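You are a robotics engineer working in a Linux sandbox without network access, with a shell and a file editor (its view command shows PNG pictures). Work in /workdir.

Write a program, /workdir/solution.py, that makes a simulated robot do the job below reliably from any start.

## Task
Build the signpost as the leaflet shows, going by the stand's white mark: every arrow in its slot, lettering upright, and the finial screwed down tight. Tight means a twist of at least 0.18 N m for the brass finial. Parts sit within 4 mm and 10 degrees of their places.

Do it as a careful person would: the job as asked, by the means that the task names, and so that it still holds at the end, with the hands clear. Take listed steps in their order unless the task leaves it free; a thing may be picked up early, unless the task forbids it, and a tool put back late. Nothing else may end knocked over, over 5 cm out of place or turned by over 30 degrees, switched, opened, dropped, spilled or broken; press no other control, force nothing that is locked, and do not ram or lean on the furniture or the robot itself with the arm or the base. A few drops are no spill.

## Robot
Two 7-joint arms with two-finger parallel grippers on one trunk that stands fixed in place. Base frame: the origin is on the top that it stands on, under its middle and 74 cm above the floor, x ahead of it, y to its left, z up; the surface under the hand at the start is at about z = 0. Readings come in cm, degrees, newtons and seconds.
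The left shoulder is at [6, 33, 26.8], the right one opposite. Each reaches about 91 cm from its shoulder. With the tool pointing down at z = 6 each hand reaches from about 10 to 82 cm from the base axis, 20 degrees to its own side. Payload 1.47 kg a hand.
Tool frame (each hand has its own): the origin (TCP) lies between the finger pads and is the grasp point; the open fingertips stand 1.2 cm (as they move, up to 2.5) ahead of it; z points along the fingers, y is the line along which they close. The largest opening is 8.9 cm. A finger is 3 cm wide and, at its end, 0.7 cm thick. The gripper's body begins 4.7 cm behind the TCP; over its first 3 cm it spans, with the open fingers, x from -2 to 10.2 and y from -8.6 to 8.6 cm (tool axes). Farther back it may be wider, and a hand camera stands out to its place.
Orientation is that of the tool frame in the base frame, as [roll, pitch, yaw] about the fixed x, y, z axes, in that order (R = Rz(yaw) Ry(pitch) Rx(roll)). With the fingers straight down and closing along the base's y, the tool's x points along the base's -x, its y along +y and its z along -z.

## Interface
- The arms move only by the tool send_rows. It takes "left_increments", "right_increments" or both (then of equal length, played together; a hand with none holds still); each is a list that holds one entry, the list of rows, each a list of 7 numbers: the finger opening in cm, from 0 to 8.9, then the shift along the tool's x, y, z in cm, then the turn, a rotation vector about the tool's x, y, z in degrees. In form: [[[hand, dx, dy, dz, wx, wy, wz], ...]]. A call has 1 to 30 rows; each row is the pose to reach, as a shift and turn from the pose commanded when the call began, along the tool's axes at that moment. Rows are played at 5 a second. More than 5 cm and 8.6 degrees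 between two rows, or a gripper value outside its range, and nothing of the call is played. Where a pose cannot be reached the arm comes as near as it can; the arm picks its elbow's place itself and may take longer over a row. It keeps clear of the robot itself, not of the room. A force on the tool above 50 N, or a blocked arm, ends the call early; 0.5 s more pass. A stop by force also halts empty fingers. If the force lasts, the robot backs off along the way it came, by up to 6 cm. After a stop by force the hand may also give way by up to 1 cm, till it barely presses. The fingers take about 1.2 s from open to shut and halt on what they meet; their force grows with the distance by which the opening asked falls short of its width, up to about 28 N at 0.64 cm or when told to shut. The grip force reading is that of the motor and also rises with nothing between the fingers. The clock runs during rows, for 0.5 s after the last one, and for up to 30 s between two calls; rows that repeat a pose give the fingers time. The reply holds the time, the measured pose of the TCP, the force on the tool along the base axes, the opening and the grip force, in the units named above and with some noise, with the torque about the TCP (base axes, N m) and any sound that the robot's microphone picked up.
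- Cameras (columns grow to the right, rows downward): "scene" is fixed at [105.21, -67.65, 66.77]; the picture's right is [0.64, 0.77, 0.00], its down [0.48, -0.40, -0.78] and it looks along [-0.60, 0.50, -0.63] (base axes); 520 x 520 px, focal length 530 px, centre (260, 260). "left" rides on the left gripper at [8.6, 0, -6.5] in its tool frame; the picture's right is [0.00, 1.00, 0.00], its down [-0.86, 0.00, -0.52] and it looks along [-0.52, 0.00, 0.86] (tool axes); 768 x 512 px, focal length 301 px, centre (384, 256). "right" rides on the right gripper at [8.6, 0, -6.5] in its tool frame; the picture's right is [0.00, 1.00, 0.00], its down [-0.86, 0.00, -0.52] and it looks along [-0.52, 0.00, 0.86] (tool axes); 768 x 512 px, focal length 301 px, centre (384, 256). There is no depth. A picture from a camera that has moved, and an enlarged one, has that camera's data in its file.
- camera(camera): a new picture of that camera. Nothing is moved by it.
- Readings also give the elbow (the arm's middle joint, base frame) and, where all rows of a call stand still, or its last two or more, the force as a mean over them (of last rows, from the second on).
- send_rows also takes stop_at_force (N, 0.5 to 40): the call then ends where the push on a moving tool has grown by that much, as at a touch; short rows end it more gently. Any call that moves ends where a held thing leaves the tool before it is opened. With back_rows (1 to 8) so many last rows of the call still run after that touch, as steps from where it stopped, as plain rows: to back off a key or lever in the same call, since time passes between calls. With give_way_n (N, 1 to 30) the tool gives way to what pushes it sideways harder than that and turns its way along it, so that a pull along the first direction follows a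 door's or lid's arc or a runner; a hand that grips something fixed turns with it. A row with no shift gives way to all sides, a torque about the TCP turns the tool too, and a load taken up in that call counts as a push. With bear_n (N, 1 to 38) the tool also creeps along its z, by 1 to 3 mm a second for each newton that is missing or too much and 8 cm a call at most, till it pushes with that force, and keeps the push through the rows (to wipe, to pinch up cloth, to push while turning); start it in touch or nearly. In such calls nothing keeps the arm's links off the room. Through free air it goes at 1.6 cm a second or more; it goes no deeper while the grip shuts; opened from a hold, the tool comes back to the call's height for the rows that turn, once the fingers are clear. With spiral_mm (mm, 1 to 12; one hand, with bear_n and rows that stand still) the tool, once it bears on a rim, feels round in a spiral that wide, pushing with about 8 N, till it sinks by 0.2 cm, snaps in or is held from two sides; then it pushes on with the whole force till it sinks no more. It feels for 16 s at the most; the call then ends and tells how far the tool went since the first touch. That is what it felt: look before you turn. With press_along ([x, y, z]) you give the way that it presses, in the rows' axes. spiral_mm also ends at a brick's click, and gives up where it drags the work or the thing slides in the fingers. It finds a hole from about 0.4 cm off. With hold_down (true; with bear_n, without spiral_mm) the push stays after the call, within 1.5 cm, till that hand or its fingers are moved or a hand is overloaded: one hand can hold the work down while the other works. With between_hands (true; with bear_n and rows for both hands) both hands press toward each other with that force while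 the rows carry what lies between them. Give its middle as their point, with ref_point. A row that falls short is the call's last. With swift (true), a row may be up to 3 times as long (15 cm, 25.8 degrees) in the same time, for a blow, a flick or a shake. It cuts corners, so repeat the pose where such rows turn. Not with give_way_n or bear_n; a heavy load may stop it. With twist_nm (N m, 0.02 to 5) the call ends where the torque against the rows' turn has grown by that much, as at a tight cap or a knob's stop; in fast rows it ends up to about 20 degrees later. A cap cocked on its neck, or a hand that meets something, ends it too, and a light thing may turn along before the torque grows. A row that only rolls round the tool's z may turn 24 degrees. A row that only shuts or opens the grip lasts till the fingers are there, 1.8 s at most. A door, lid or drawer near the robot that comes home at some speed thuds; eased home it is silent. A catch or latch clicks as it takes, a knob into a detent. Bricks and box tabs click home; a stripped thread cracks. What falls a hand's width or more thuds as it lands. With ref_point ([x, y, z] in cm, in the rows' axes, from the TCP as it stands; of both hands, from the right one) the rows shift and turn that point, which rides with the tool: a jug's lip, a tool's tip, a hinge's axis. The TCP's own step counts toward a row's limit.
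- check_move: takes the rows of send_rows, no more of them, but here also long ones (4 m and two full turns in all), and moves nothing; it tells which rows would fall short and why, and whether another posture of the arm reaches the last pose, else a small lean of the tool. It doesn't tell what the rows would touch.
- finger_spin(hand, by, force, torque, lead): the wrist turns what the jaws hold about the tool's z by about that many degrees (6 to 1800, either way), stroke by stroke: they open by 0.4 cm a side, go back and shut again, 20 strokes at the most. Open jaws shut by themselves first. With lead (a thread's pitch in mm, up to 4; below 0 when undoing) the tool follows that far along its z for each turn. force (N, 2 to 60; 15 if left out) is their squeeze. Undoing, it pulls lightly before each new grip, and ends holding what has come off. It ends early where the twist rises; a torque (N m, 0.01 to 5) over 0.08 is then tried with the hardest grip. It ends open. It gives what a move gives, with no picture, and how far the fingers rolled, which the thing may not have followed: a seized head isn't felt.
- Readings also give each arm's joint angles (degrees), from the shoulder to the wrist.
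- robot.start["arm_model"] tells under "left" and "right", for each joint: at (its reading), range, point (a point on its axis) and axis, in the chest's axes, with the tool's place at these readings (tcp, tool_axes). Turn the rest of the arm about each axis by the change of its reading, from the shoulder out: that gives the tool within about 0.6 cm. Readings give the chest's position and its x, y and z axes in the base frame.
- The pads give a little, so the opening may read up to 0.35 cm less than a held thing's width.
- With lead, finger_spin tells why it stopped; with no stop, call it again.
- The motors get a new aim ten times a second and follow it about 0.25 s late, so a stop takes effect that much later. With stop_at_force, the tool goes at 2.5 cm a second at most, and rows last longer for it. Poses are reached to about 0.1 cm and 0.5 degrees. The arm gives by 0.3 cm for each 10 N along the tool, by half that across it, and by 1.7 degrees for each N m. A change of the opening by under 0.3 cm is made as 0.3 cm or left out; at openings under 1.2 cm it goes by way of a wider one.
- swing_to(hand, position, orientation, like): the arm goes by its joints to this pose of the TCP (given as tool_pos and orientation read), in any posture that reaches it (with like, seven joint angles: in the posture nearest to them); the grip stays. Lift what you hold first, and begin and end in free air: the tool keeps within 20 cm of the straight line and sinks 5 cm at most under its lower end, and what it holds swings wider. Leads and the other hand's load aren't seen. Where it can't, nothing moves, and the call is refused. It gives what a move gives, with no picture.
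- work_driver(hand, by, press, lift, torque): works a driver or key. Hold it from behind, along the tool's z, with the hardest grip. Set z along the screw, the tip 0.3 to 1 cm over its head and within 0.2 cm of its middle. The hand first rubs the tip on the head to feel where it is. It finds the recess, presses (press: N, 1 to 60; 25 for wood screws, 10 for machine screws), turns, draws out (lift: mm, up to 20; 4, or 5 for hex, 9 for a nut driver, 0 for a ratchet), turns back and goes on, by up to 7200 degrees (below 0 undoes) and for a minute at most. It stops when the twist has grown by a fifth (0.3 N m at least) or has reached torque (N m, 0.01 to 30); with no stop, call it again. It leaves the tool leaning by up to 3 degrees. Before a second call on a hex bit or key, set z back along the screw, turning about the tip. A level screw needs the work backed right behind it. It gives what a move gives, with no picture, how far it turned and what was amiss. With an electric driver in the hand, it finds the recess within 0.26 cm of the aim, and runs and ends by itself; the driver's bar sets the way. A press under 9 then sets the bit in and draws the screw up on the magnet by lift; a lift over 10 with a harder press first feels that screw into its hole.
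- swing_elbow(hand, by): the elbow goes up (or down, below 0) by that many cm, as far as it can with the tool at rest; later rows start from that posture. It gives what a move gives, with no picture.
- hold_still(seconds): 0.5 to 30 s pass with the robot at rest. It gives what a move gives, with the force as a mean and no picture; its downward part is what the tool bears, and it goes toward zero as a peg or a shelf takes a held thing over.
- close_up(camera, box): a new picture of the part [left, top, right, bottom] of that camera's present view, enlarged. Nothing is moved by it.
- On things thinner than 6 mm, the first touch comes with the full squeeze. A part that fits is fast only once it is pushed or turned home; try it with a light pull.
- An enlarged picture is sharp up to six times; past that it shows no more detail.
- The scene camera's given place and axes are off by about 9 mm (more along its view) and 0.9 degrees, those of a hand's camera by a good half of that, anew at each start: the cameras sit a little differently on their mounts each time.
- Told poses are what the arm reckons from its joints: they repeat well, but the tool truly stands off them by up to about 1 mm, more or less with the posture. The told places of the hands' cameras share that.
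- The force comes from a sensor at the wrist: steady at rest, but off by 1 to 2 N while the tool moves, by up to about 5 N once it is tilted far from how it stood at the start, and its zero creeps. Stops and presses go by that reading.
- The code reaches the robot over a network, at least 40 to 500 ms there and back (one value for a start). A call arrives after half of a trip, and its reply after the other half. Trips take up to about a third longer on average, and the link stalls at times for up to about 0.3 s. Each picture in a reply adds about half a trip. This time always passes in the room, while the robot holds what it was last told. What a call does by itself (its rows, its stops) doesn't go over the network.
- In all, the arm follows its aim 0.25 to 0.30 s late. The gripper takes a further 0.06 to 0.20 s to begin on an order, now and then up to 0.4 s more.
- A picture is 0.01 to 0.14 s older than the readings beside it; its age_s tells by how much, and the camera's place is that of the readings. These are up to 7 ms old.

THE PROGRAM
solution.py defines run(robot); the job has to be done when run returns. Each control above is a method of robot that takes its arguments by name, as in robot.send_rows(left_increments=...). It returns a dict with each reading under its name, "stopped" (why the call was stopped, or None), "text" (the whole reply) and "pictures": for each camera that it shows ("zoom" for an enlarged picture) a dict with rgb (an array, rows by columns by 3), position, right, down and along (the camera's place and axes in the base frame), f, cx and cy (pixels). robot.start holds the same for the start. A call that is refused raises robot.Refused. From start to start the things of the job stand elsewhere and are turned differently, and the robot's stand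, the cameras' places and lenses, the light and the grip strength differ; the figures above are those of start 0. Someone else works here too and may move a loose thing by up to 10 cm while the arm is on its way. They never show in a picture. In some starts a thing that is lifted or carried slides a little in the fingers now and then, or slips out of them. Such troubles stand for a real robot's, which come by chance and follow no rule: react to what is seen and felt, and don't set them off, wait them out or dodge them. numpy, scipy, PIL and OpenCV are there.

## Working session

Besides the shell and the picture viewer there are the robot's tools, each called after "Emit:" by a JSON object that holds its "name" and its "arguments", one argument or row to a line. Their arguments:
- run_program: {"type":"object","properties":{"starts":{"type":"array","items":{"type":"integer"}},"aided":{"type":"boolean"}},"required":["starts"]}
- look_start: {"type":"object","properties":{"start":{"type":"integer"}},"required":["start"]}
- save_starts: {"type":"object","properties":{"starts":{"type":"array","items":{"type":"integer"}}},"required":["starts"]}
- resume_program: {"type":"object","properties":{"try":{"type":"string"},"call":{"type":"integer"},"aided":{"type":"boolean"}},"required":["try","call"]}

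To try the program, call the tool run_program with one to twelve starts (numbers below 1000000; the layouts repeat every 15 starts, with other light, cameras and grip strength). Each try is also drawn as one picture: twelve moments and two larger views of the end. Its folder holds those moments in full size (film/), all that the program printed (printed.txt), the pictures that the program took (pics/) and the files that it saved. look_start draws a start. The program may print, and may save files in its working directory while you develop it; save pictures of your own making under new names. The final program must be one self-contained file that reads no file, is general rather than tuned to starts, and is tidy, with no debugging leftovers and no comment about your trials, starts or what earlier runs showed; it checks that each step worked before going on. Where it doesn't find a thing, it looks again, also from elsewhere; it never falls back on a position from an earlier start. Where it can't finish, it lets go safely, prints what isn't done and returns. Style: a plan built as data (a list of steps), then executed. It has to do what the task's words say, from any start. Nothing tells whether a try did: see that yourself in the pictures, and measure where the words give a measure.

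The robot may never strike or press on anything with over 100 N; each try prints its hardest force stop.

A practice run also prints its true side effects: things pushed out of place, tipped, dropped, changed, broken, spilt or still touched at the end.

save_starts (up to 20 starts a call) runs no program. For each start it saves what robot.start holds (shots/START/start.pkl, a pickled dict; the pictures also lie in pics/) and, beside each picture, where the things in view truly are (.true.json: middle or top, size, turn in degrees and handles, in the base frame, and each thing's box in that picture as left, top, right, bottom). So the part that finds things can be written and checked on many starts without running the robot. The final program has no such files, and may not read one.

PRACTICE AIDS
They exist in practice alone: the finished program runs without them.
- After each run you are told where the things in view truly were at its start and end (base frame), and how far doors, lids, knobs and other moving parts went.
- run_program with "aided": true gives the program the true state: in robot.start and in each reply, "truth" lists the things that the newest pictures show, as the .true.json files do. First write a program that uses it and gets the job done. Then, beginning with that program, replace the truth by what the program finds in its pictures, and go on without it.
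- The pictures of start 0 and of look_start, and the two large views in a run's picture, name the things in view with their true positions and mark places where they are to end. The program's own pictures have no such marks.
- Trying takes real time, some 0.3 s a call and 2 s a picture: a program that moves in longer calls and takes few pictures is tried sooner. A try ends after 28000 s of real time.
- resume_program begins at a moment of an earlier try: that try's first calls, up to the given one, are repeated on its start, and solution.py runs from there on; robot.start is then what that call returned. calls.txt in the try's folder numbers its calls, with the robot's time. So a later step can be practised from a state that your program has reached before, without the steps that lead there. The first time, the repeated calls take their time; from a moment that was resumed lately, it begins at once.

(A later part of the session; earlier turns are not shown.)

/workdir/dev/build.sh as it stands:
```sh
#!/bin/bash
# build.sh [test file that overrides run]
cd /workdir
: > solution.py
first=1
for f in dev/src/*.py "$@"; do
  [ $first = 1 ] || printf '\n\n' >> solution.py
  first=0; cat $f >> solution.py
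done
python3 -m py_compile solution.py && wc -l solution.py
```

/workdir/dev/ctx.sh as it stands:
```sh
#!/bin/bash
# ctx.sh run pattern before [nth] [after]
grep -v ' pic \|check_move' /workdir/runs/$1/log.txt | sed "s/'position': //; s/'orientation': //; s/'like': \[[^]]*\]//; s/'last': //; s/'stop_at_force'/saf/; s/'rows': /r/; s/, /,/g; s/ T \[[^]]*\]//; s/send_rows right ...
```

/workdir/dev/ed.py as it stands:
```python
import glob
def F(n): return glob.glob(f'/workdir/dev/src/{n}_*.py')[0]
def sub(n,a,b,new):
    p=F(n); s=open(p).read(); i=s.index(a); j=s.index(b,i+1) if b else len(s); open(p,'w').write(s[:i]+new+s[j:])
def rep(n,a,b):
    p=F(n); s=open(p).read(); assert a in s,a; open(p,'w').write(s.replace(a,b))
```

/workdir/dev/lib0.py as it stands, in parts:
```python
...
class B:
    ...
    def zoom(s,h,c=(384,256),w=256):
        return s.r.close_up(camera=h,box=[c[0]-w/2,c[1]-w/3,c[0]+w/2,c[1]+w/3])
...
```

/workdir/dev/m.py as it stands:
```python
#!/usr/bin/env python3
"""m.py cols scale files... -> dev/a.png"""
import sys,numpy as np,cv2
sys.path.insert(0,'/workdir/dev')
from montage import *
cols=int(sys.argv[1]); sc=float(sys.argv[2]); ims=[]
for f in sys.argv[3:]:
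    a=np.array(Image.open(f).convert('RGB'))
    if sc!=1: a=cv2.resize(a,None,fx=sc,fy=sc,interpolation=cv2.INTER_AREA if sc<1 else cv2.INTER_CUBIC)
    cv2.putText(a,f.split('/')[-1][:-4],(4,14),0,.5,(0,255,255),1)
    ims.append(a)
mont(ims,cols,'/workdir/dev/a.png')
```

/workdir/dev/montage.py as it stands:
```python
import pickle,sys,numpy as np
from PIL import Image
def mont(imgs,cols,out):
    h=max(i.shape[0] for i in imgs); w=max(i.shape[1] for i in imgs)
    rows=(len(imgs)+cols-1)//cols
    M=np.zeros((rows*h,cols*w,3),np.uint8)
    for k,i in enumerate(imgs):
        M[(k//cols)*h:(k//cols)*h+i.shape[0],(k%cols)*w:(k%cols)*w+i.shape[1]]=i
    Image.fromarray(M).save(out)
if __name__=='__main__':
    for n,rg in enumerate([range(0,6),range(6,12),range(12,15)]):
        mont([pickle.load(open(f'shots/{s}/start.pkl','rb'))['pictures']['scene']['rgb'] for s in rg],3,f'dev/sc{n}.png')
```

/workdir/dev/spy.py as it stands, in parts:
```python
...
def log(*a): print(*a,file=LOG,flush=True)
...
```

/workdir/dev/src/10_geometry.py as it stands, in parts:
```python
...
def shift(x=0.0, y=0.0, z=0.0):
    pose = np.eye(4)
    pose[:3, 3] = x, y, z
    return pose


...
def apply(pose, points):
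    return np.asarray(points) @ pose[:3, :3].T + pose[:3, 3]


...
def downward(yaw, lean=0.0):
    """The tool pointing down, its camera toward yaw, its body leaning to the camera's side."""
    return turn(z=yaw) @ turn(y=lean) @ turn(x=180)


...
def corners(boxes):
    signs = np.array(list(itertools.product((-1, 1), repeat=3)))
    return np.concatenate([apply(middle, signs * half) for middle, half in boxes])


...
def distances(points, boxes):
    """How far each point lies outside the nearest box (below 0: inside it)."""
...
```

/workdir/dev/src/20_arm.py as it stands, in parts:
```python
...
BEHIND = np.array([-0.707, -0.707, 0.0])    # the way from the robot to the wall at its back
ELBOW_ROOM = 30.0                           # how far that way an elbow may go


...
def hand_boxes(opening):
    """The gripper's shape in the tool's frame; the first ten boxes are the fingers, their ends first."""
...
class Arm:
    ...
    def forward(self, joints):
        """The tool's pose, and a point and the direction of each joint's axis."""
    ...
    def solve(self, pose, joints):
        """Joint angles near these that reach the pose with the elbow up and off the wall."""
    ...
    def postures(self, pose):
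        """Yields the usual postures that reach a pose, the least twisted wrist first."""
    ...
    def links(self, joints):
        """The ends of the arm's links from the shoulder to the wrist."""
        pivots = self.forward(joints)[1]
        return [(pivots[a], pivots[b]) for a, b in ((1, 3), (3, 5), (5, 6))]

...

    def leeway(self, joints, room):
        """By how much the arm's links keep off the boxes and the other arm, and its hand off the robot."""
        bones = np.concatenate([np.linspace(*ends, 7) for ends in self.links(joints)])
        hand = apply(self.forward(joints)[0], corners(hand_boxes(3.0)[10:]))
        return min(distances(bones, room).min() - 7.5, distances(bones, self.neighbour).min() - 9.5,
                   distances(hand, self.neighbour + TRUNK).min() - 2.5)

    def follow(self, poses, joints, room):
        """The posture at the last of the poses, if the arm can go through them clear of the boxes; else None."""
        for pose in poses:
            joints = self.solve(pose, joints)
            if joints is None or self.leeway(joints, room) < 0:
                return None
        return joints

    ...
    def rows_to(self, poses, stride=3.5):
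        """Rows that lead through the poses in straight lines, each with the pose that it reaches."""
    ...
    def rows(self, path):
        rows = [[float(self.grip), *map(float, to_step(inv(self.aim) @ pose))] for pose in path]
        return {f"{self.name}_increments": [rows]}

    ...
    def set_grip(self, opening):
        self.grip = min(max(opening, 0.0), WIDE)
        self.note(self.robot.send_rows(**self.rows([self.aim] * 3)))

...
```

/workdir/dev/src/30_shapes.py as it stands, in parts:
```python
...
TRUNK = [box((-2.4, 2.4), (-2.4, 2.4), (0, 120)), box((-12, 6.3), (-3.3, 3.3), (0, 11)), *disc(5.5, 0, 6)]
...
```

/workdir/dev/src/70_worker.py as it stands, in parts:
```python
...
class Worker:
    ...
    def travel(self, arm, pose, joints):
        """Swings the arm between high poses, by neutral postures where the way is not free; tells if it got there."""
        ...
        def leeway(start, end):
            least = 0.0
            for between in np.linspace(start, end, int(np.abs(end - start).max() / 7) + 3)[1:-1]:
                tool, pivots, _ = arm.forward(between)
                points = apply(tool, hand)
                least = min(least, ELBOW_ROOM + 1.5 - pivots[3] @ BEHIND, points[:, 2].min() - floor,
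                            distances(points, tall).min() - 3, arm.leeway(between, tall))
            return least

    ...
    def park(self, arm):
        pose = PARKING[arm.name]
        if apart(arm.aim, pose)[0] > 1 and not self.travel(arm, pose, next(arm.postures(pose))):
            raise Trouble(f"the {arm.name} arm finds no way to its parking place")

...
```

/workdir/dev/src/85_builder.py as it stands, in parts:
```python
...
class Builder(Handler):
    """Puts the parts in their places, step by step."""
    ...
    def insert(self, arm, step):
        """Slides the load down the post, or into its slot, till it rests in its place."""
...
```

```bash
cd /workdir && dev/ctx.sh 021_start11 "SEATED" 12 5 16 | grep -v '^hold\|^socket\|^stand'| cut -c1-200; ls runs/021_start11/film; python3 dev/m.py 3 1 runs/021_start11/film/0[5-9]* runs/021_start11/film/1* && echo ok
```

```text
374 {r3,[0,-1.22,-4.24,-0.9,0,0,0]} -> [42.65,-2.29,16.9] [-179.3,-37.6,-50.2] F [0.2,0.1,0.1] o 1.2 27.5 
376 {r4,[0,0.6,8.66,0.38,0,0,0]} -> [36.59,-8.38,16.93] [-179.2,-37.6,-50.1] F [0.4,-0.1,0.2] o 1.2 27.9 
378 {r2,[0,0.62,-4.43,0.52,0,0,0]} -> [40.49,-6.13,16.99] [-179.2,-37.6,-50.2] F [0.3,-0.1,0.2] o 1.2 27.9 
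379 {saf: 7,r1,[0,-0.31,-0.06,0.46,-0.45,0.07,0.16]} -> [40.48,-6.09,16.41] [179.9,-37.7,-50.1] F [0.4,-0.1,0.1] o 1.2 28.6 
381 {saf: 7,r2,[0,-0.36,0,0.49,-0.3,-0.15,0.14]} -> [40.5,-6.09,15.81] [179.9,-37.7,-50.1] F [0.3,0,0.2] o 1.2 27.5 
382 {saf: 3,r10,[0,-0.67,0,0.87,0,0,0]} -> [40.54,-6.1,14.72] [179.9,-37.7,-50.1] F [0.3,-0.2,0.2] o 1.2 28.0 
383 {saf: 7,r1,[0,-1.04,0,1.35,0,0,0]} -> [40.56,-6.12,14.58] [179.9,-37.6,-50.1] F [0.3,0,0.2] o 1.2 27.6 stopped in row 1
SEATED [ 0. -0.07 2.06 0.07 0.07 0.21] [0.3 0. 0.2]
384 {'bear_n': 5,'spiral_mm': 2.5,'press_along': [-0.6,0,0.8],r2,[0,0,0,0,0,0,0]} -> [40.47,-5.71,13.91] [180,-38.1,-51.8] F [0.1,0,1.4] o 1.2 27.6 stopped in row 2 (right hand): it sank and bears aga
FELT [ 0.33 -0.15 1.35 -0.21 0.45 -1.54] [0.1 0. 1.4]
386 {saf: 7,r1,[0,-0.52,0,0.67,0,0,0]} -> [40.48,-5.7,13.9] [-180,-38.2,-51.9] F [0.1,-1.1,1.7] o 1.2 27.4 stopped in row 1
SEATED [ 0.38 -0.27 1.33 -0.3 0.47 -1.5 ] [ 0.1 -1.1 1.7]
387 {'bear_n': 5,'spiral_mm': 2.5,'press_along': [-0.6,0,0.8],r2,[0,0,0,0,0,0,0]} -> [40.24,-5.79,13.8] [179.6,-39.2,-49.1] F [1.1,-1.4,1.9] o 1.2 28.1 stopped in row 2 (right hand): it sank and bears
FELT [0.36 0.1 1.19 0.51 1.69 0.89] [ 1.1 -1.4 1.9]
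389 {saf: 7,r1,[0,-0.43,0,0.53,0,0,0]} -> [40.23,-5.77,13.79] [179.7,-39.6,-49.3] F [0.5,-1.3,2.2] o 1.2 28.3 stopped in row 1
SEATED [ 0.4 -0.01 1.18 0.39 1.87 0.78] [ 0.5 -1.3 2.2]
TROUBLE red arrow at 9.3 cm the red arrow won't go into its place
390 {saf: 7,r7,[0,12.56,0.2,-14.41,-0.03,-1.96,0.34]} -> [40.48,-6.28,32.95] [179.6,-37.3,-49.4] F [0.2,-0.1,-0.7] o 1.2 28.1 
391 swing_to right {[38.6,-27.9,33.0],[-179.8,-37.7,-179.8],} -> [38.58,-27.8,33.06] [-179.7,-37.8,-179.9] F [0.3,0.4,0.1] o 1.2 28.3 
394 {saf: 7,r8,[0,-15.3,0.08,19.77,0,0,0]} -> [38.57,-27.83,8.04] [-179.7,-37.8,180] F [0.4,0.2,0.2] o 1.2 28.3 
00_0s.png
01_40s.png
02_74s.png
03_118s.png
04_177s.png
05_254s.png
06_319s.png
07_445s.png
08_612s.png
09_815s.png
10_916s.png
11_1071s.png
ok
```

```bash
cd /workdir && ls runs/021_start11/pics/*zoom.png | awk -F/ '{print $NF}' | awk -F_ '$1>=365 && $1<=400' | tr '\n' ' '; sed -n 380,392p runs/021_start11/calls.txt | cut -c1-200;  grep "^38[3-9] " runs/021_start11/log.txt | sed 's/.*->//' | cut -c1-420
```

```text
366_zoom.png 368_zoom.png 370_zoom.png 373_zoom.png 376_zoom.png 379_zoom.png 380_zoom.png 384_zoom.png 386_zoom.png 389_zoom.png 395_zoom.png 397_zoom.png 380 934.5 s check_move
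381 935.1 s close_up
382 946.2 s send_rows
383 946.9 s close_up
384 949.2 s send_rows
385 951.1 s send_rows
386 952.7 s send_rows
387 956.9 s send_rows
388 957.6 s close_up
389 966.9 s send_rows
390 969.7 s send_rows
391 970.9 s swing_to
392 971.3 s check_move
 [40.56, -6.12, 14.58] [179.9, -37.6, -50.1] F [0.3, 0.0, 0.2] T [0.02, 0.05, -0.02] o 1.2 27.6 stopped in row 1 (right hand): the force on the tool changed by as much as was asked; the commanded pose now lies on the row's line, as far along as the tool got
 [40.47, -5.71, 13.91] [180.0, -38.1, -51.8] F [0.1, 0.0, 1.4] T [0.08, 0.08, 0.02] o 1.2 27.6 stopped in row 2 (right hand): it sank and bears again, or is held from two sides; the commanded pose is now the measured one
385 pic right None None
 [40.48, -5.7, 13.9] [-180.0, -38.2, -51.9] F [0.1, -1.1, 1.7] T [0.0, 0.07, -0.03] o 1.2 27.4 stopped in row 1 (right hand): the force on the tool changed by as much as was asked; the commanded pose now lies on the row's line, as far along as the tool got
 [40.24, -5.79, 13.8] [179.6, -39.2, -49.1] F [1.1, -1.4, 1.9] T [0.09, 0.09, -0.02] o 1.2 28.1 stopped in row 2 (right hand): it sank and bears again, or is held from two sides; the commanded pose is now the measured one
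388 pic right None None
 [40.23, -5.77, 13.79] [179.7, -39.6, -49.3] F [0.5, -1.3, 2.2] T [0.04, 0.08, -0.07] o 1.2 28.3 stopped in row 1 (right hand): the force on the tool changed by as much as was asked; the commanded pose now lies on the row's line, as far along as the tool got
```

```bash
cd /workdir && P=runs/021_start11/pics; python3 dev/m.py 3 0.8 $P/376_zoom.png $P/379_zoom.png $P/380_zoom.png $P/384_zoom.png $P/386_zoom.png $P/389_zoom.png && echo ok
```

```text
ok
```

View /workdir/dev/a.png

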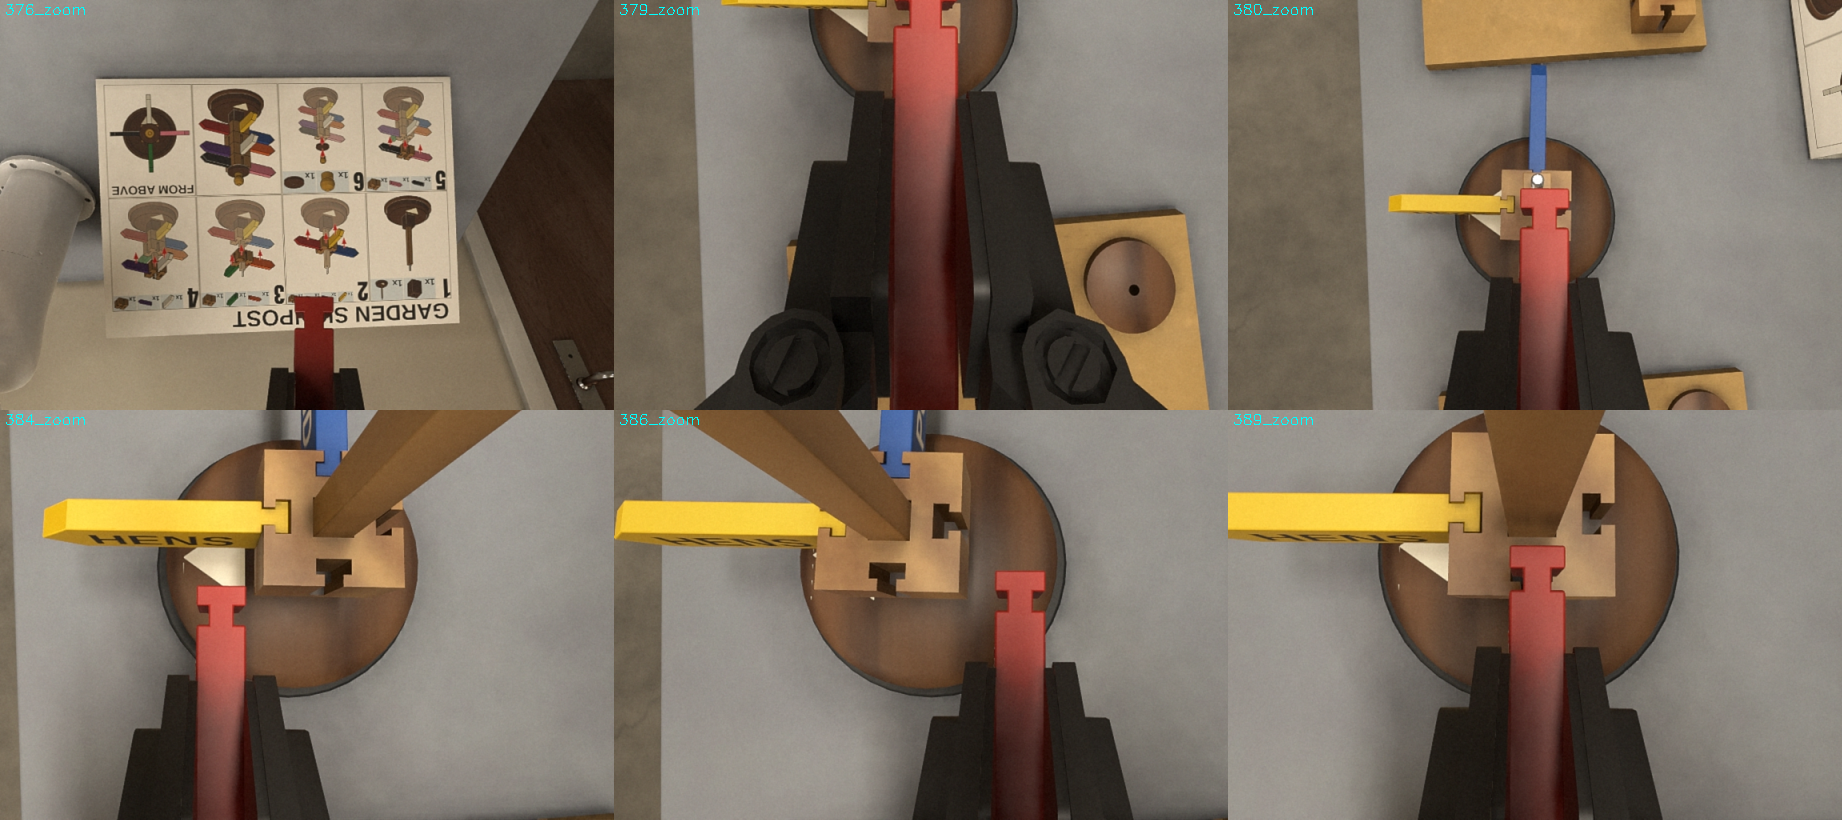

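```bash
cd /workdir && for r in 8 9 10 11 12; do echo "# $r"; grep -B2 '^SLID' runs/021_start$r/log.txt | grep -v '^--\|^SLID' | sed 's/  */ /g; s/\[ /[/g; s/ \]/]/g; s/-0\. /0 /g; s/0\. /0 /g; s/pic right None None//' | paste - - | cut -c1-170; done; grep -c '^hold' runs/021_start*/log.txt
```

```text
# 8
75 	hold collar 0.81 59 [-0.02 0.02 0.04 -0.11 -0.04 0.01] loose 0.94 [-0.3 0.01 0.3 0.01 2.88 -0.06]
419 	hold block 0.82 159 [-0.01 -0.02 0.04 -0.08 -0.04 -0.04] loose 0.96 [-0.05 -0.02 0.13 -0.09 -1.8 0.]
456 	hold block 0.73 159 [-0.02 0 0.05 -0.03 -0.02 -0.02] loose 0.95 [-0.06 -0.01 0.17 -0.1 -3.55 0.08]
473 	hold block 0.71 163 [-0.02 0 0.06 0.06 -0.09 -0.1] loose 0.91 [0.06 0 0.12 0.02 -3.86 -0.01]
565 	hold orange arrow 0.7 28 [-0.05 0 0.01 0.02 0 -0.07] loose 0.89 [-0.31 0 0.34 0 3.4 -0.19]
797 	hold block 0.72 141 [-0.08 0.05 0.06 0.03 0 -0.18] loose 0.91 [-0.4 0.05 0.33 0.01 2.54 -0.22]
891 	hold white arrow 0.64 36 [-0.04 -0.01 0.02 -0.05 0 0.11] loose 0.84 [-0.24 0 0.26 -0.17 2.39 -0.01]
1077 	hold black arrow 0.65 34 [-0.08 0.03 0.02 -0.22 0.03 0.44] loose 0.84 [-0.32 0.05 0.38 0 3.46 -0.06]
# 9
303 	hold red arrow 0.61 36 [-0.02 0.11 -0.01 0 0.03 -0.05] loose 0.84 [-0.25 0.14 0.3 0.06 0.51 -0.13]
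353 	hold red arrow 0.78 44 [-0.02 0.07 0 -0.12 0.01 0.15] loose 0.91 [-0.19 0.12 0.33 0.19 0.3 -0.39]
401 	hold red arrow 0.58 36 [0 0.09 0 0.17 0 -0.25] loose 0.74 [-0.33 0.1 0.43 0.24 -3.26 -0.34]
614 	hold purple arrow 0.01 70 [0 0.03 0.01 0 0 0.05] loose 0.14 [1.78 0.02 -1.78 -0.01 15.07 0.05]
618 	hold purple arrow 0.15 39 [0.01 -0.02 -0.02 0.02 -0.01 -0.07] loose 0.49 [0.3 0.02 0.12 0.05 15.31 0.02]
628 	hold purple arrow 0.38 20 [0.05 0.01 0.1 0.01 0.72 0.05] loose 0.59 [0.65 -0.01 -0.43 0.35 -12.96 0.09]
651 	hold purple arrow 0.25 42 [0 0.06 0.02 0.13 -0.06 0.13] loose 0.63 [-0.08 0.02 0.05 0.16 17.39 -0.1]
# 10
369 	hold blue arrow 0.71 41 [-0.01 0.06 0 0.29 -0.03 -0.14] loose 0.9 [-0.49 0.04 0.63 0.38 5.59 -0.04]
569 	hold red arrow 0.64 38 [-0.06 0.01 0.01 0.22 -0.01 0.1] loose 0.78 [-0.29 -0.01 0.26 0.16 -0.15 0.11]
# 11
224 	hold blue arrow 0.77 36 [-0.04 -0.07 0 -0.1 -0.02 0.31] loose 0.9 [-0.2 -0.09 0.27 -0.28 -0.79 0.24]
299 	hold red arrow 0.75 39 [0 -0.14 0.01 -0.55 0.01 0.4] loose 0.92 [-0.38 -0.09 0.66 -0.1 0.11 -0.06]
# 12
215 	hold blue arrow 0.77 34 [-0.01 0 0.01 0.44 0.04 -0.56] loose 0.92 [-0.38 -0.03 0.61 0.25 -0.35 -0.28]
runs/021_start10/log.txt:65
runs/021_start11/log.txt:53
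runs/021_start12/log.txt:47
runs/021_start13/log.txt:0
runs/021_start8/log.txt:182
runs/021_start9/log.txt:101
```

```bash
cd /workdir && cat > dev/ins.py <<'E'
import sys,re
for r in sys.argv[1:]:
    print('#',r); out=''
    for l in open(f'/workdir/runs/{r}/log.txt'):
        v=[float(x) for x in re.findall(r'-?\d+\.?\d*(?:e-?\d+)?',l.split('[',1)[1])] if '[' in l and not l[0].isdigit() and not l.startswith((' ','SURVEY','TROUBLE','Trace')) else []
        if l.startswith('===='): print(out); out=l.split()[1][:6]+':'
        elif l.startswith('SLID'): out+=' SLID'
        elif l.startswith('RIM'): out+=f' R{v[2]:.2f}'
        elif l.startswith('FELT'): out+=f' F({v[0]:.2f},{v[1]:.2f},{v[2]:.1f})'
        elif l.startswith('SEATED'): out+=f' S{v[2]:.2f}'
        elif l.startswith('left'): out+=f' L({v[0]:.2f},{v[1]:.2f},{v[2]:.2f},p{v[4]:.1f},y{v[5]:.1f})'
        elif l.startswith('accept'): out+=' A'+'/'.join(l.split()[2:])
        elif l.startswith('TROUBLE'): out+=' !'+l.split(' cm ')[1].strip()[:45]
    print(out)
E
python3 dev/ins.py 021_start8 021_start9 021_start12 | cut -c1-200
```

```text
# 021_start8

collar: SLID R-0.30 R-0.28 F(-0.01,0.25,15.5) S15.43 F(-0.00,0.30,14.8) S14.64 F(-0.02,0.29,14.0) S-0.05 L(-0.05,-0.19,-0.02,p0.8,y0.7) A0.16/0.4
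block: !the right arm was stopped: stopped in row 3 (
block: !the block won't go into its place L(0.04,0.02,0.03,p0.0,y-0.2)
block: S-0.02 L(0.02,-0.01,0.00,p0.0,y-0.1) A0.07/0.1
yellow: R-0.11 R-0.15 F(-0.04,-0.01,-0.2) S-0.16 L(-0.04,0.01,-0.12,p0.9,y-0.1) A0.29/2.3
blue: S-0.06 L(-0.04,-0.00,-0.04,p0.3,y-0.1) A0.15/0.7
red: !the right arm can't get to [23. 13.  5.]
red: !the right arm can't get to [21. 14.  5.]
red: R-0.07 S-0.03 L(-0.01,0.04,-0.08,p0.2,y-0.1) A0.15/0.5
block: !the right arm was stopped: stopped in row 6 ( A0.23/2.0
block: !the block won't go into its place L(0.03,0.01,0.01,p0.0,y0.1)
block: !the block won't go into its place L(-0.04,0.04,0.01,p0.0,y0.0)
block: SLID !the block won't go into its place L(0.02,0.03,0.08,p0.0,y-0.0)
block: SLID !the block won't go into its place SLID L(0.04,0.06,0.07,p0.2,y-0.1)
block: !the block won't go into its place L(-0.00,-0.00,0.01,p0.1,y-0.0)
block: S0.01 L(-0.05,0.01,-0.02,p-0.4,y0.1) A0.04/0.3
orange: SLID !the orange arrow won't go into its place L(-0.17,-0.01,0.12,p0.1,y0.1)
orange: S-0.04 L(-0.06,-0.00,-0.12,p0.1,y-0.0) A0.14/0.1
green: R-0.13 R-0.11 F(0.03,-0.14,-0.0) S-0.02 L(-0.04,0.01,-0.16,p-0.4,y-0.2) A0.24/1.4
block: !the block won't go into its place L(0.03,-0.02,0.02,p-0.1,y0.1)
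block: !the block won't go into its place L(0.03,-0.00,-0.01,p-0.0,y0.2)
block: !the block won't go into its place L(0.00,-0.02,0.01,p0.1,y0.1)
block: R-0.21 !the block won't go into its place SLID L(0.05,-0.02,0.08,p-0.0,y0.1)
block: !the right arm was stopped: stopped (right han A0.23/1.0
block: R-0.35 R-0.40 F(0.01,0.07,-0.0) S-0.00 L(-0.03,-0.05,-0.02,p0.0,y-0.0) A0.03/0.6
white: SLID R-0.16 R-0.13 F(0.07,-0.06,-0.1) S-0.11 L(0.02,-0.02,-0.24,p-0.8,y-0.2) A0.4/1.3 A0.16/1.7
purple: R-0.10 R-0.04 F(-0.01,0.02,-0.0) S-0.01 L(0.02,0.11,-0.14,p-0.9,y1.5) A0.17/0.6
block: R-0.30 R-0.28 F(0.03,0.02,0.0) S0.01 L(-0.01,-0.01,-0.02,p0.0,y-0.0) A0.02/0.1
pink: R-0.21 !the pink arrow won't go into its place L(-0.00,0.01,0.03,p-0.0,y0.1)
pink: S-0.04 L(0.04,-0.04,-0.24,p0.0,y-0.4) A0.3/0.7
black: SLID R-0.22 R-0.28 F(-0.03,0.01,-0.1) S-0.08 L(-0.01,-0.03,-0.08,p-0.6,y-0.0) A0.17/0.1
roof: !the roof won't go into its place L(-0.25,0.00,0.02,p-0.0,y14.9)
roof: S-0.13 L(0.01,-0.05,0.05,p-0.3,y0.0) A0.08/0.3
finial: L(0.02,-0.04,0.00,p0.2,y-0.0)
finial: R-0.05 L(0.11,0.04,0.32,p1.2,y-0.0) A0.2/1.1
# 021_start9

collar: R-0.19 R-0.21 F(-0.06,-0.06,9.9) S0.17 L(-0.07,-0.01,-0.17,p-0.1,y0.4) A0.04/0.7
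block: S0.08 L(-0.03,0.02,-0.04,p-0.1,y0.1) A0.08/0.2
yellow: !the yellow arrow won't go into its place L(0.02,0.13,-0.06,p-0.1,y-0.0)
yellow: R-0.13 R-0.12 F(-0.02,-0.02,-0.2) S-0.20 L(0.01,0.03,-0.02,p0.4,y-0.1) A0.19/1.0
blue: !the blue arrow won't go into its place L(-0.02,-0.04,-0.04,p-0.1,y-0.4)
blue: S-0.11 L(-0.04,-0.04,0.06,p0.4,y0.0) A0.1/0.4
red: !the right arm can't get to [21. 14.  5.]
red: !the right arm can't get to [21. 14.  5.]
red: L(0.05,-0.06,-0.06,p-0.1,y0.0)
red: SLID R-0.47 !the red arrow won't go into its place L(0.01,-0.08,0.41,p-0.1,y-0.1)
red: SLID !the red arrow won't go into its place L(-0.01,-0.06,0.23,p-0.1,y-0.3)
red: R-0.11 R-0.19 SLID F(0.00,0.08,-0.8) S-0.79 L(0.07,-0.05,0.27,p-0.5,y-0.2) A0.5/1.5 A0.07/1.2
block: R-0.29 R-0.27 F(0.05,-0.05,2.1) S0.02 L(0.09,-0.11,0.01,p0.1,y0.0) A0.05/0.3
orange: S-0.08 L(-0.04,-0.09,-0.04,p0.1,y-0.4) A0.15/0.7
green: R-0.07 R-0.05 F(-0.01,-0.16,-0.2) S-0.17 L(-0.00,-0.02,-0.01,p-0.8,y0.1) A0.3/2.0
block: R-0.18 R-0.18 F(-0.01,0.05,0.1) S0.05 L(0.02,-0.02,0.01,p0.3,y-0.1) A0.17/0.1
white: R-0.06 S-0.05 L(0.03,-0.07,-0.23,p-0.3,y-0.4) A0.28/1.7
purple: R-0.06 R-0.14 SLID F(-2.66,-0.06,0.8) S0.79 SLID F(-3.13,0.00,1.5) S1.58 F(-2.90,-0.02,1.6) S1.61 !the purple arrow won't go into its place SLID !the right arm was stopped: stopped in row 2 ( 
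# 021_start12

collar: R-0.33 !the collar won't go into its place L(-0.00,-0.03,-0.02,p-0.0,y-0.1)
collar: R-0.37 R-0.30 F(0.00,-0.09,9.8) S-0.04 L(-0.03,-0.01,-0.01,p-0.4,y0.1) A0.06/0.4
block: R-0.36 R-0.26 F(0.02,-0.08,5.1) S-0.04 L(-0.04,0.06,0.06,p0.1,y-0.2) A0.04/0.2
yellow: S-0.07 L(0.08,0.02,-0.05,p1.4,y0.2) A0.16/1.4
blue: SLID !the blue arrow won't go into its place !the blue arrow finds nothing to stand on !the blue arrow won't go into its place !the blue arrow finds nothing to stand on !the blue arrow won't go 
```

```bash
cd /workdir && cat > dev/picmap.py <<'E'
"""pics(run) -> {log call number: file}"""
import glob
def pics(run):
    F=sorted(glob.glob(f'/workdir/runs/{run}/pics/*zoom.png'),key=lambda f:int(f.split('/')[-1].split('_')[0]))
    N=[int(l.split()[0]) for l in open(f'/workdir/runs/{run}/log.txt') if l.split()[1:2]==['pic']]
    return dict(zip(N,F))
if __name__=='__main__':
    import sys; P=pics(sys.argv[1]); print(' '.join(P[int(n)] for n in sys.argv[2:]))
E
python3 dev/m.py 2 1 $(python3 dev/picmap.py 021_start11 224 299) $(python3 dev/picmap.py 021_start9 614 611 2>/dev/null || python3 dev/picmap.py 021_start9 614 618) && echo ok; dev/ctx.sh 021_start9 "==== purple" 0 1 16 | cut -c1-180
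```

```text
ok
==== purple arrow at 16.1 cm [ 75.26 -35.7 2.48] 4.092124871145675 right
584 {r3,[8.9,0,0,0,0,0,0]} -> [40.25,-5.61,32.29] [179.6,-22.4,-48.6] F [0.7,0.6,-0.1] o 8.88 0.0 
585 swing_to right {[68.3,-36.4,33.1],[177.1,1.2,143.5],} -> [68.31,-36.41,33.03] [177.1,1.1,143.6] F [0.6,0.7,-0.1] o 8.88 0.0 
588 {r3,[2.1,0,0,0,0,0,0]} -> [68.3,-36.4,33.05] [177.1,1.2,143.6] F [0.6,0.8,-0.1] o 2.08 0.1 
589 {saf: 7,r7,[2.1,-6.24,3.4,20.34,0,0,0]} -> [76.21,-36.77,13.07] [177.1,1.2,143.6] F [0.6,1.1,-0.2] o 2.08 0.0 
sight purple arrow 0.84 245 [ 0.08 0.01 -0.07 0.27 0.02 -0.01]
591 {saf: 7,r3,[2.1,0.13,-0.25,8.59,-0.24,0.02,0.11]} -> [76.36,-36.71,4.45] [177.1,1.1,143.6] F [0.8,0.8,0.1] o 2.08 0.0 
592 {r3,[0,0,0,0,0,0,0]} -> [76.38,-36.71,4.49] [177.1,1.2,143.6] F [0.9,0.8,0.3] o 1.2 28.0 
grip 1.2 1.2 28.0
593 {r16,[0,6.11,-3.04,-28.93,0.24,-0.02,-0.11]} -> [68.25,-36.4,33.03] [177.1,1.1,143.6] F [0.8,0.8,-0.2] o 1.2 27.9 
hold purple arrow 0.82 73 [ 0.01 0.01 -0.17 0.02 0.17 -0.41]
595 swing_to right {[38.9,-14.6,32.2],[-179.9,22.8,41.2],} -> [38.88,-14.66,32.17] [-179.8,23.0,41.4] F [0.9,1.0,-0.3] o 1.2 27.8 
hold purple arrow 0.85 73 [ 0.01 0.02 -0.16 0.06 0.15 -0.41]
599 {saf: 7,r3,[0,3.64,0.01,8.64,-0.03,0.02,0.01]} -> [38.93,-14.64,22.77] [-179.8,22.9,41.4] F [0.5,0.8,0] o 1.2 27.7 
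600 {r3,[0,0.81,-4.41,-0.33,0,0,0]} -> [36.63,-10.73,22.74] [-179.8,22.9,41.4] F [0.9,0.7,-0.3] o 1.2 28.2 
hold purple arrow 0.87 78 [-0. 0.02 -0.16 0.09 0.05 -0.38]
602 {r4,[0,0.53,8.67,-0.24,0,0,0]} -> [42.85,-16.89,22.83] [-179.8,22.9,41.4] F [0.7,0.9,-0.2] o 1.2 28.1 
```

View /workdir/dev/a.png

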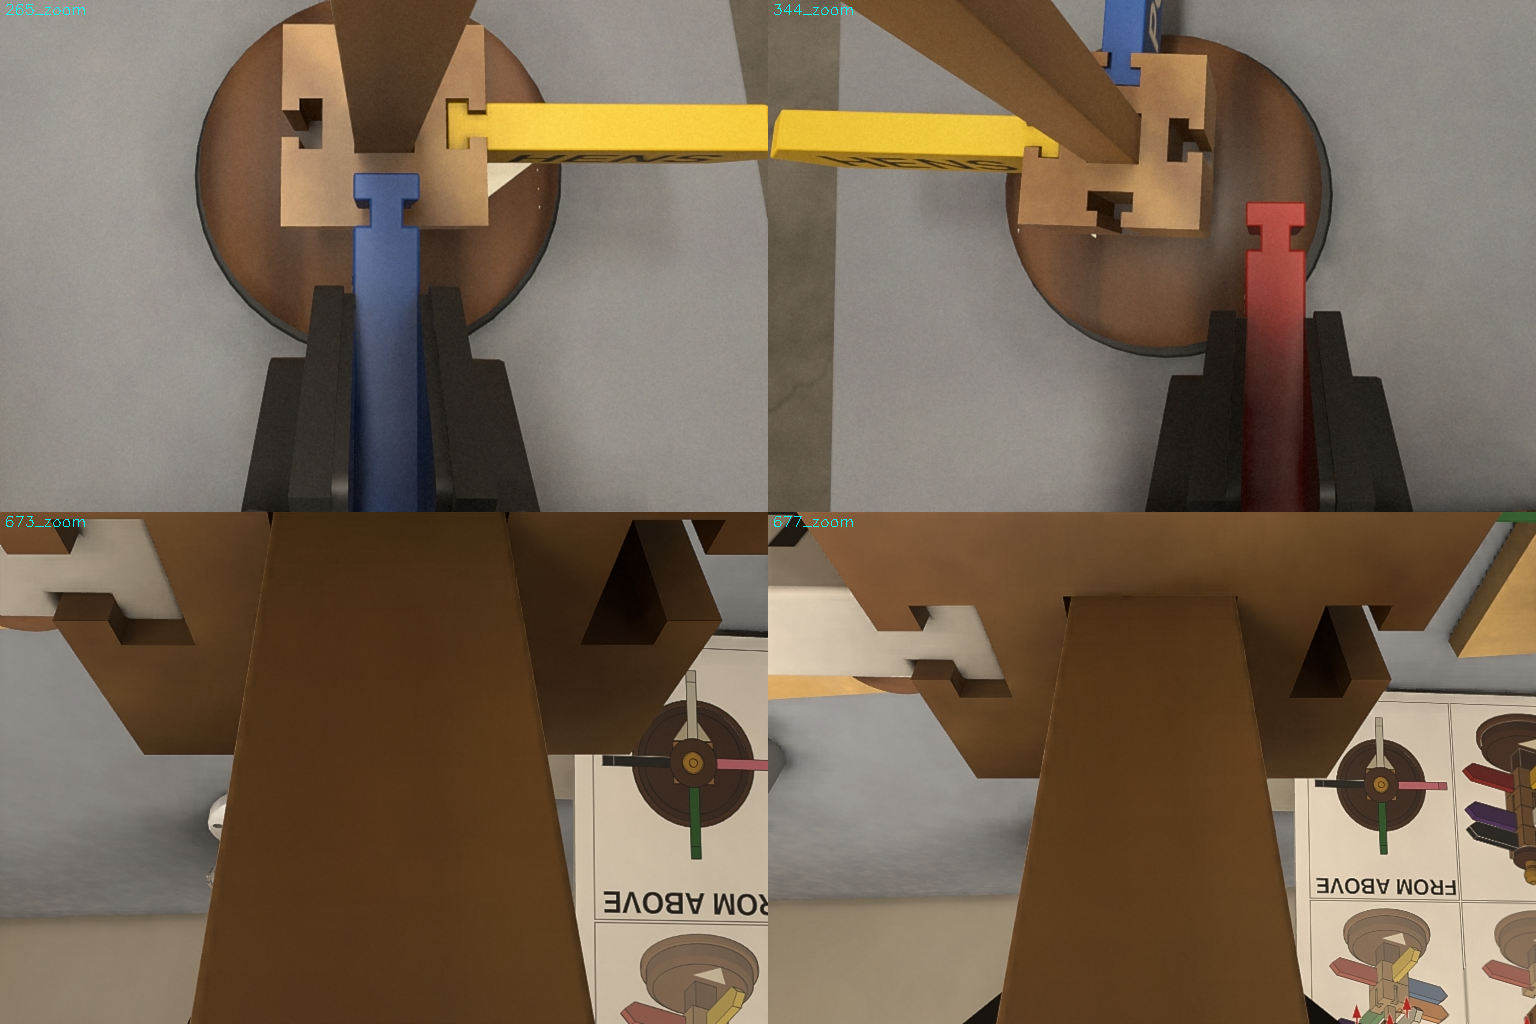

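```bash
cd /workdir && dev/ctx.sh 021_start9 "==== purple" 0 1 44 | tail -27 | grep -v '^hold' | cut -c1-190
```

```text
604 {r2,[0,-1.34,-4.26,0.57,0,0,0]} -> [38.86,-14.59,22.78] [-179.8,22.9,41.4] F [0.8,0.8,-0.2] o 1.2 27.9 
socket 0.84 238 [-0.06 -0.16 0.04 -0.01 -0.01 -0.22]
605 {saf: 7,r1,[0,0.29,-0.02,0.39,-0.01,0.16,0.12]} -> [38.95,-14.57,22.3] [-179.8,22.6,40.9] F [0.7,0.8,-0.3] o 1.2 27.8 
socket 0.85 312 [-0.06 -0.16 0.04 -0.02 -0.02 -0.21]
607 {saf: 7,r1,[0,0.18,0.01,0.45,0.27,0.09,-0.15]} -> [38.97,-14.53,21.84] [-179.8,22.6,40.9] F [0.4,0.7,-0.5] o 1.2 28.0 
608 {saf: 3,r10,[0,0.42,0.01,1.02,0,0,0]} -> [39.01,-14.52,21.26] [-179.8,22.6,40.9] F [0.5,0.8,0.4] o 1.2 28.0 stopped in row 7
RIM [-0.04 0.05 -0.06 0.15 -0.07 -0.28] [0.5 0.8 0.4]
socket 0.85 312 [-0.06 -0.16 0.04 -0.02 -0.02 -0.21]
609 {saf: 7,r2,[0,-0.45,-0.04,-0.97,0.03,0.07,-0.32]} -> [38.96,-14.56,22.35] [-179.2,22.5,41.6] F [0.6,1.0,-0.6] o 1.2 28.0 
socket 0.85 389 [-0.05 -0.16 0.04 -0.02 -0.04 -0.2 ]
611 {saf: 7,r1,[0,0.17,0,0.46,-0.13,0.05,-0.01]} -> [38.92,-14.6,21.85] [-179.3,22.5,41.6] F [0.9,1.2,-0.1] o 1.2 28.1 
612 {saf: 3,r10,[0,0.42,0,1.02,0,0,0]} -> [38.94,-14.56,21.19] [-179.3,22.5,41.6] F [0.5,0.6,-0.3] o 1.2 27.9 stopped in row 8
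RIM [ 0.03 0. -0.14 -0.42 -0.02 0.17] [ 0.5 0.6 -0.3]
613 {'bear_n': 5,'spiral_mm': 2.5,'press_along': [0.4,0,0.9],r2,[0,0,0,0,0,0,0]} -> [38.65,-14.71,18.2] [-179.9,21.7,40.9] F [4.4,3.2,-1.1] o 1.2 28.0 stopped in row 2 (right hand): it sank 
SLID
FELT [-2.66 -0.06 0.77 0.31 15.87 -0.48] [ 4.4 3.2 -1.1]
615 {saf: 7,r1,[0,0.1,0,0.25,0,0,0]} -> [38.72,-14.65,18.19] [-179.9,21.6,41.0] F [3.6,3.2,3.1] o 1.2 27.9 
616 {saf: 3,r8,[0,0.33,0,0.84,0,0,0]} -> [38.78,-14.6,18.2] [-179.9,21.8,41.0] F [3.5,2.8,-0.1] o 1.2 27.9 stopped in row 3
SEATED [-2.72 -0.01 0.79 0.26 15.77 -0.52] [ 3.5 2.8 -0.1]
617 {'bear_n': 5,'spiral_mm': 2.5,'press_along': [0.4,0,0.9],r2,[0,0,0,0,0,0,0]} -> [38.69,-14.61,18.23] [-179.7,21.9,39.9] F [0.8,0.7,0.4] o 1.2 27.8 stopped in row 2 (right hand): it sank 
SLID
FELT [-3.13 0. 1.53 0.42 30.97 -1.72] [0.8 0.7 0.4]
619 {saf: 7,r1,[0,0.38,0.01,0.96,0,0,0]} -> [38.69,-14.61,18.23] [-179.7,21.9,39.9] F [0.9,0.9,0.4] o 1.2 27.5 stopped in row 1
```

```bash
cd /workdir && grep -B2 "can't get to" runs/021_start8/log.txt | grep -v TROUBLE | sed 's/  */ /g' | cut -c1-700 | head -3; grep -B6 "stopped in row 3 (" runs/021_start8/log.txt | sed 's/  */ /g' | cut -c1-330 | head -8
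```

```text
260 swing_to right {'position': [22.9, 12.8, 31.7], 'orientation': [180.0, -30.0, -44.8], 'like': [82.0, 15.3, -0.1, 84.6, -23.8, 98.4, 127.1]} -> [22.89, 12.79, 31.69] [179.7, -29.8, -44.7] F [0.8, -0.2, -0.9] T [-0.01, 0.04, -0.04] o 8.88 0.0 
261 check_move right {} -> None None F None T None o None None 
--
101 check_move right {} -> None None F None T None o None None 
102 pic right None None
103 send_rows right {'rows': 3, 'last': [5.9, 0.0, -0.0, 0.0, 0.0, 0.0, -0.0]} -> [57.05, -26.1, 31.49] [-179.8, 37.6, 49.4] F [-0.8, 0.1, -0.4] T [-0.04, -0.06, 0.04] o 5.88 0.1 
104 send_rows right {'stop_at_force': 7, 'rows': 6, 'last': [5.9, 11.15, 0.01, 14.52, 0.0, 0.0, -0.0]} -> [57.06, -26.13, 13.14] [-179.8, 37.6, 49.4] F [-0.4, 0.1, -0.1] T [-0.01, -0.05, 0.04] o 5.88 0.0 
105 pic right None None
sight block 0.87 207 [ 0.04 0.06 0.01 -0.04 0.03 0.1 ]
106 send_rows right {'stop_at_force': 7, 'rows': 3, 'last': [5.9, 5.22, 0.04, 6.7, -0.04, -0.04, -0.1]} -> [57.21, -26.06, 5.98] [-179.8, 37.6, 49.4] F [-0.5, 0.1, -0.2] T [-0.03, -0.06, 0.03] o 5.88 0.1 stopped in row 3 (right hand): the force on the tool changed by as much as was asked; the commanded pose now lies on the row's
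TROUBLE block at 9.1 cm the right arm was stopped: stopped in row 3 (right hand): the force on the tool changed by as much as was asked; the commanded pose now lies on the row's line, as far along as the tool got
```

```bash
cd /workdir && python3 dev/m.py 2 1 $(python3 dev/picmap.py 021_start8 102 105) && grep "^==== block" runs/021_start8/log.txt | head -2;  sed -n '/^106 /,/^109 /p' runs/021_start8/log.txt | sed 's/  */ /g' | cut -c1-200 | tail -4
```

```text
==== block at 9.1 cm [ 55.81 -27.55   3.39] 2.0802613782249773 right
==== block at 9.1 cm [25.99  0.56  3.41] 1.8356575614097044 right
TROUBLE block at 9.1 cm the right arm was stopped: stopped in row 3 (right hand): the force on the tool changed by as much as was asked; the commanded pose now lies on the row's line, as far along as 
107 send_rows right {'stop_at_force': 7, 'rows': 9, 'last': [5.9, -15.64, -0.15, -20.18, -0.0, 0.08, 0.19]} -> [56.96, -26.01, 31.55] [-179.8, 37.6, 49.4] F [-0.3, -0.1, -0.5] T [-0.01, -0.02, 0.01] o
108 send_rows right {'rows': 3, 'last': [8.9, 0.0, 0.0, 0.0, 0.0, -0.0, 0.0]} -> [56.96, -26.02, 31.55] [-179.8, 37.6, 49.4] F [-0.3, -0.2, -0.5] T [-0.03, -0.01, 0.0] o 8.88 0.2 
109 swing_to right {'position': [20.7, 13.6, 41.2], 'orientation': [173.3, -2.4, 45.3], 'like': [75.8, 5.8, 0.4, 79.7, -7.1, 95.9, 30.4]} -> [20.7, 13.55, 41.2] [173.3, -2.3, 45.3] F [-0.2, -0.2, -0.4
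```

View /workdir/dev/a.png

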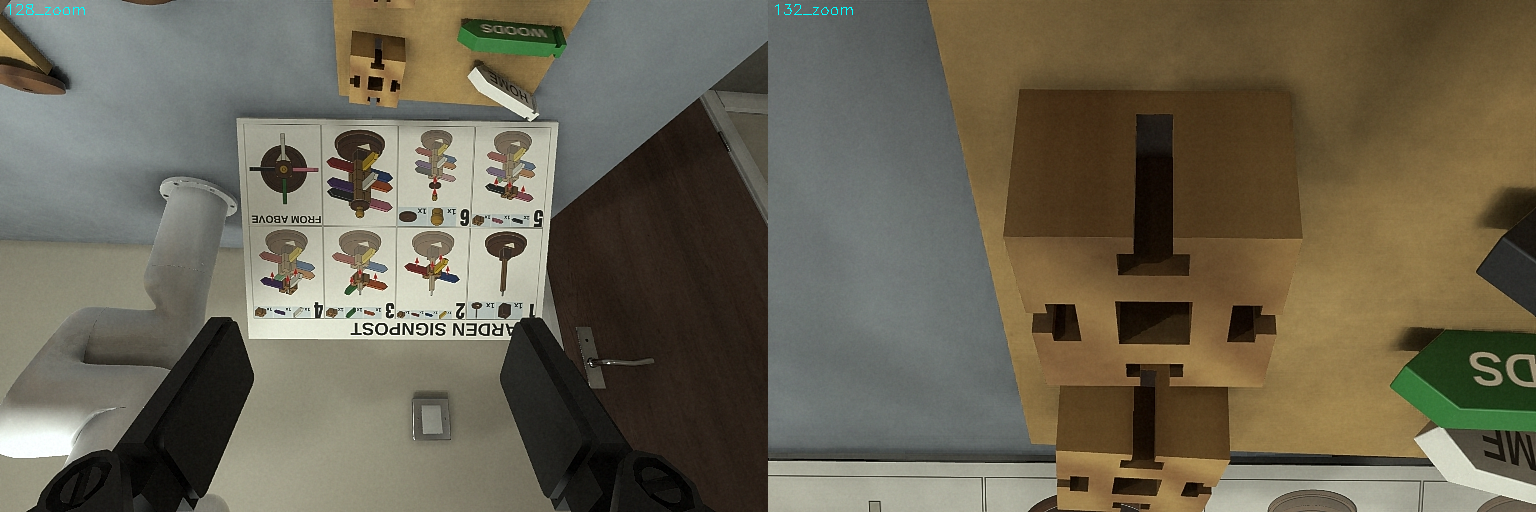

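```bash
cd /workdir && cat > dev/t_probe.py <<'E'
def run(robot):
    w=Builder(robot); r,l=w.right,w.left
    w.park(l)
    def probe(arm,x,y,z,yaw,lean,tag=''):
        tool=shift(x,y,z)@downward(yaw,lean); high=shift(z=26)@tool
        J=next(arm.postures(high),None)
        if J is None: log(arm.name,x,y,z,yaw,lean,'no high IK'); return
        if not w.travel(arm,high,J): log(arm.name,x,y,z,yaw,lean,'no travel',round(arm.leeway(J,TRUNK),1)); return
        t=robot.check_move(**arm.rows(arm.rows_to([tool])))['text']
        Js=arm.solve(tool,J)
        log(arm.name,x,y,z,yaw,lean,'J',Js if Js is None else Js.round(),'lee',None if Js is None else round(arm.leeway(Js,TRUNK),1),'|',t.replace('\n',' ')[:600])
    r.set_grip(2.1)
    for a in [(23,13,5,-45,-30),(23,13,5,-45,-15),(21,14,5,-45,-30),(21,14,5,135,30),(3.9,6.4,3,45,30),(3.9,6.4,3,-135,-30),(3.9,6.4,3,-150,-45),(5,6.5,3,-135,-30),(6,7,3,-135,-22),(1.3,7.7,3,-135,-35),(1.3,7.7,3,-150,-45),(10.7,-7.1,3,-30,15),(10.7,-7.1,3,150,-15),(10.7,-7.1,3,-45,0),(10.7,-7.1,3,45,10),(79,-31,2.6,77,0),(78,-30,2.6,0,-10),(80,-31,2.6,0,-20)]:
        try: probe(r,*a)
        except Trouble as e: log(a,e)
    w.park(r); l.set_grip(3.5)
    for a in [(3.9,6.4,3,45,30),(3.9,6.4,3,-135,-30),(3.9,6.4,3,-120,-22),(1.3,7.7,3,-100,-20),(1.3,7.7,3,80,20),(1.3,7.7,3,-135,-35),(5,6.5,3,-135,-22),(23,13,5,-45,-30),(23,13,5,-45,0)]:
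        try: probe(l,*a)
        except Trouble as e: log(a,e)
E
python3 - <<'E'
import sys; sys.path.insert(0,'/workdir/dev')
from ed import *
rep(20,'''ELBOW_ROOM = 30.0                           # how far that way an elbow may go
''','''BACK_ROOM = 30.0                            # how far that way a joint or a hand may go
''')
rep(20,'ELBOW_ROOM','BACK_ROOM')
sub(20,'    def leeway(self','    def follow(','''    def leeway(self, joints, room):
        """By how much the arm keeps off the wall, the robot and the other arm, and its links off the boxes."""
        bones = np.concatenate([np.linspace(*ends, 7) for ends in self.links(joints)])
        hand = apply(self.forward(joints)[0], corners(hand_boxes(3.0)[10:]))
        return min(distances(bones, room).min() - 7.5, distances(bones, self.neighbour).min() - 9.5,
                   distances(hand, self.neighbour + TRUNK).min() - 2.5,
                   BACK_ROOM + 1.5 - (np.r_[bones, hand] @ BEHIND).max())

''')
rep(70,'''                tool, pivots, _ = arm.forward(between)
                points = apply(tool, hand)
                least = min(least, ELBOW_ROOM + 1.5 - pivots[3] @ BEHIND, points[:, 2].min() - floor,
                            distances(points, tall).min() - 3, arm.leeway(between, tall))
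''','''                points = apply(arm.forward(between)[0], hand)
                least = min(least, points[:, 2].min() - floor, distances(points, tall).min() - 3,
                            arm.leeway(between, tall))
''')
E
dev/build.sh dev/spy.py dev/t_probe.py
```

```text
2169 solution.py
```

Emit:
{"name": "run_program", "arguments": {
  "starts": [1],
  "aided": true
}}

```text
start 1: the program ran to its end; ended at 155 s after 73 calls; force stops 0; side effects: none; picture: runs/022_start1/film.png
truly, at the start (base frame, cm): signpost stand middle [46.3, -11.4, 11.6], turned 16.0 degrees; post collar middle [62.2, -21.2, 3.7], turned 135.0 degrees; slotted block middle [55.9, -27.6, 3.4], turned 139.0 degrees; slotted block middle [38.3, 7.9, 3.4], turned -118.0 degrees; slotted block middle [49.5, -33.9, 3.4], turned 132.0 degrees; slotted block middle [29.7, -2.7, 3.4], turned -103.0 degrees; arrow sign middle [28.4, 9.1, 3.0], turned -52.0 degrees; arrow sign middle [68.1, -32.3, 3.0], turned 135.0 degrees; arrow sign middle [18.4, 3.5, 3.0], turned 126.0 degrees; arrow sign middle [60.7, -39.6, 3.0], turned 135.0 degrees; arrow sign middle [31.2, 15.4, 3.0], turned -61.0 degrees; arrow sign middle [72.4, -27.1, 3.0], turned -114.0 degrees; arrow sign middle [55.6, -45.1, 3.0], turned 10.0 degrees; arrow sign middle [23.9, 7.1, 3.0], turned 126.0 degrees; arrow sign middle [66.4, -36.4, 3.0], turned -44.0 degrees; brass finial middle [12.7, 0.7, 3.4], turned 135.0 degrees
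truly, at the end (base frame, cm): signpost stand middle [46.3, -11.4, 11.6], turned 16.0 degrees; post collar middle [62.2, -21.2, 3.7], turned 135.0 degrees; slotted block middle [55.9, -27.6, 3.4], turned 139.0 degrees; slotted block middle [38.3, 7.9, 3.4], turned -118.0 degrees; slotted block middle [49.5, -33.9, 3.4], turned 132.0 degrees; slotted block middle [29.7, -2.7, 3.4], turned -103.0 degrees; arrow sign middle [28.4, 9.1, 3.0], turned -52.0 degrees; arrow sign middle [68.1, -32.3, 3.0], turned 135.0 degrees; arrow sign middle [18.4, 3.5, 3.0], turned 126.0 degrees; arrow sign middle [60.7, -39.6, 3.0], turned 135.0 degrees; arrow sign middle [31.2, 15.4, 3.0], turned -61.0 degrees; arrow sign middle [72.4, -27.1, 3.0], turned -114.0 degrees; arrow sign middle [55.6, -45.1, 3.0], turned 10.0 degrees; arrow sign middle [23.9, 7.1, 3.0], turned 126.0 degrees; arrow sign middle [66.4, -36.4, 3.0], turned -44.0 degrees; post roof middle [19.4, -9.8, 2.4], turned -64.0 degrees
```

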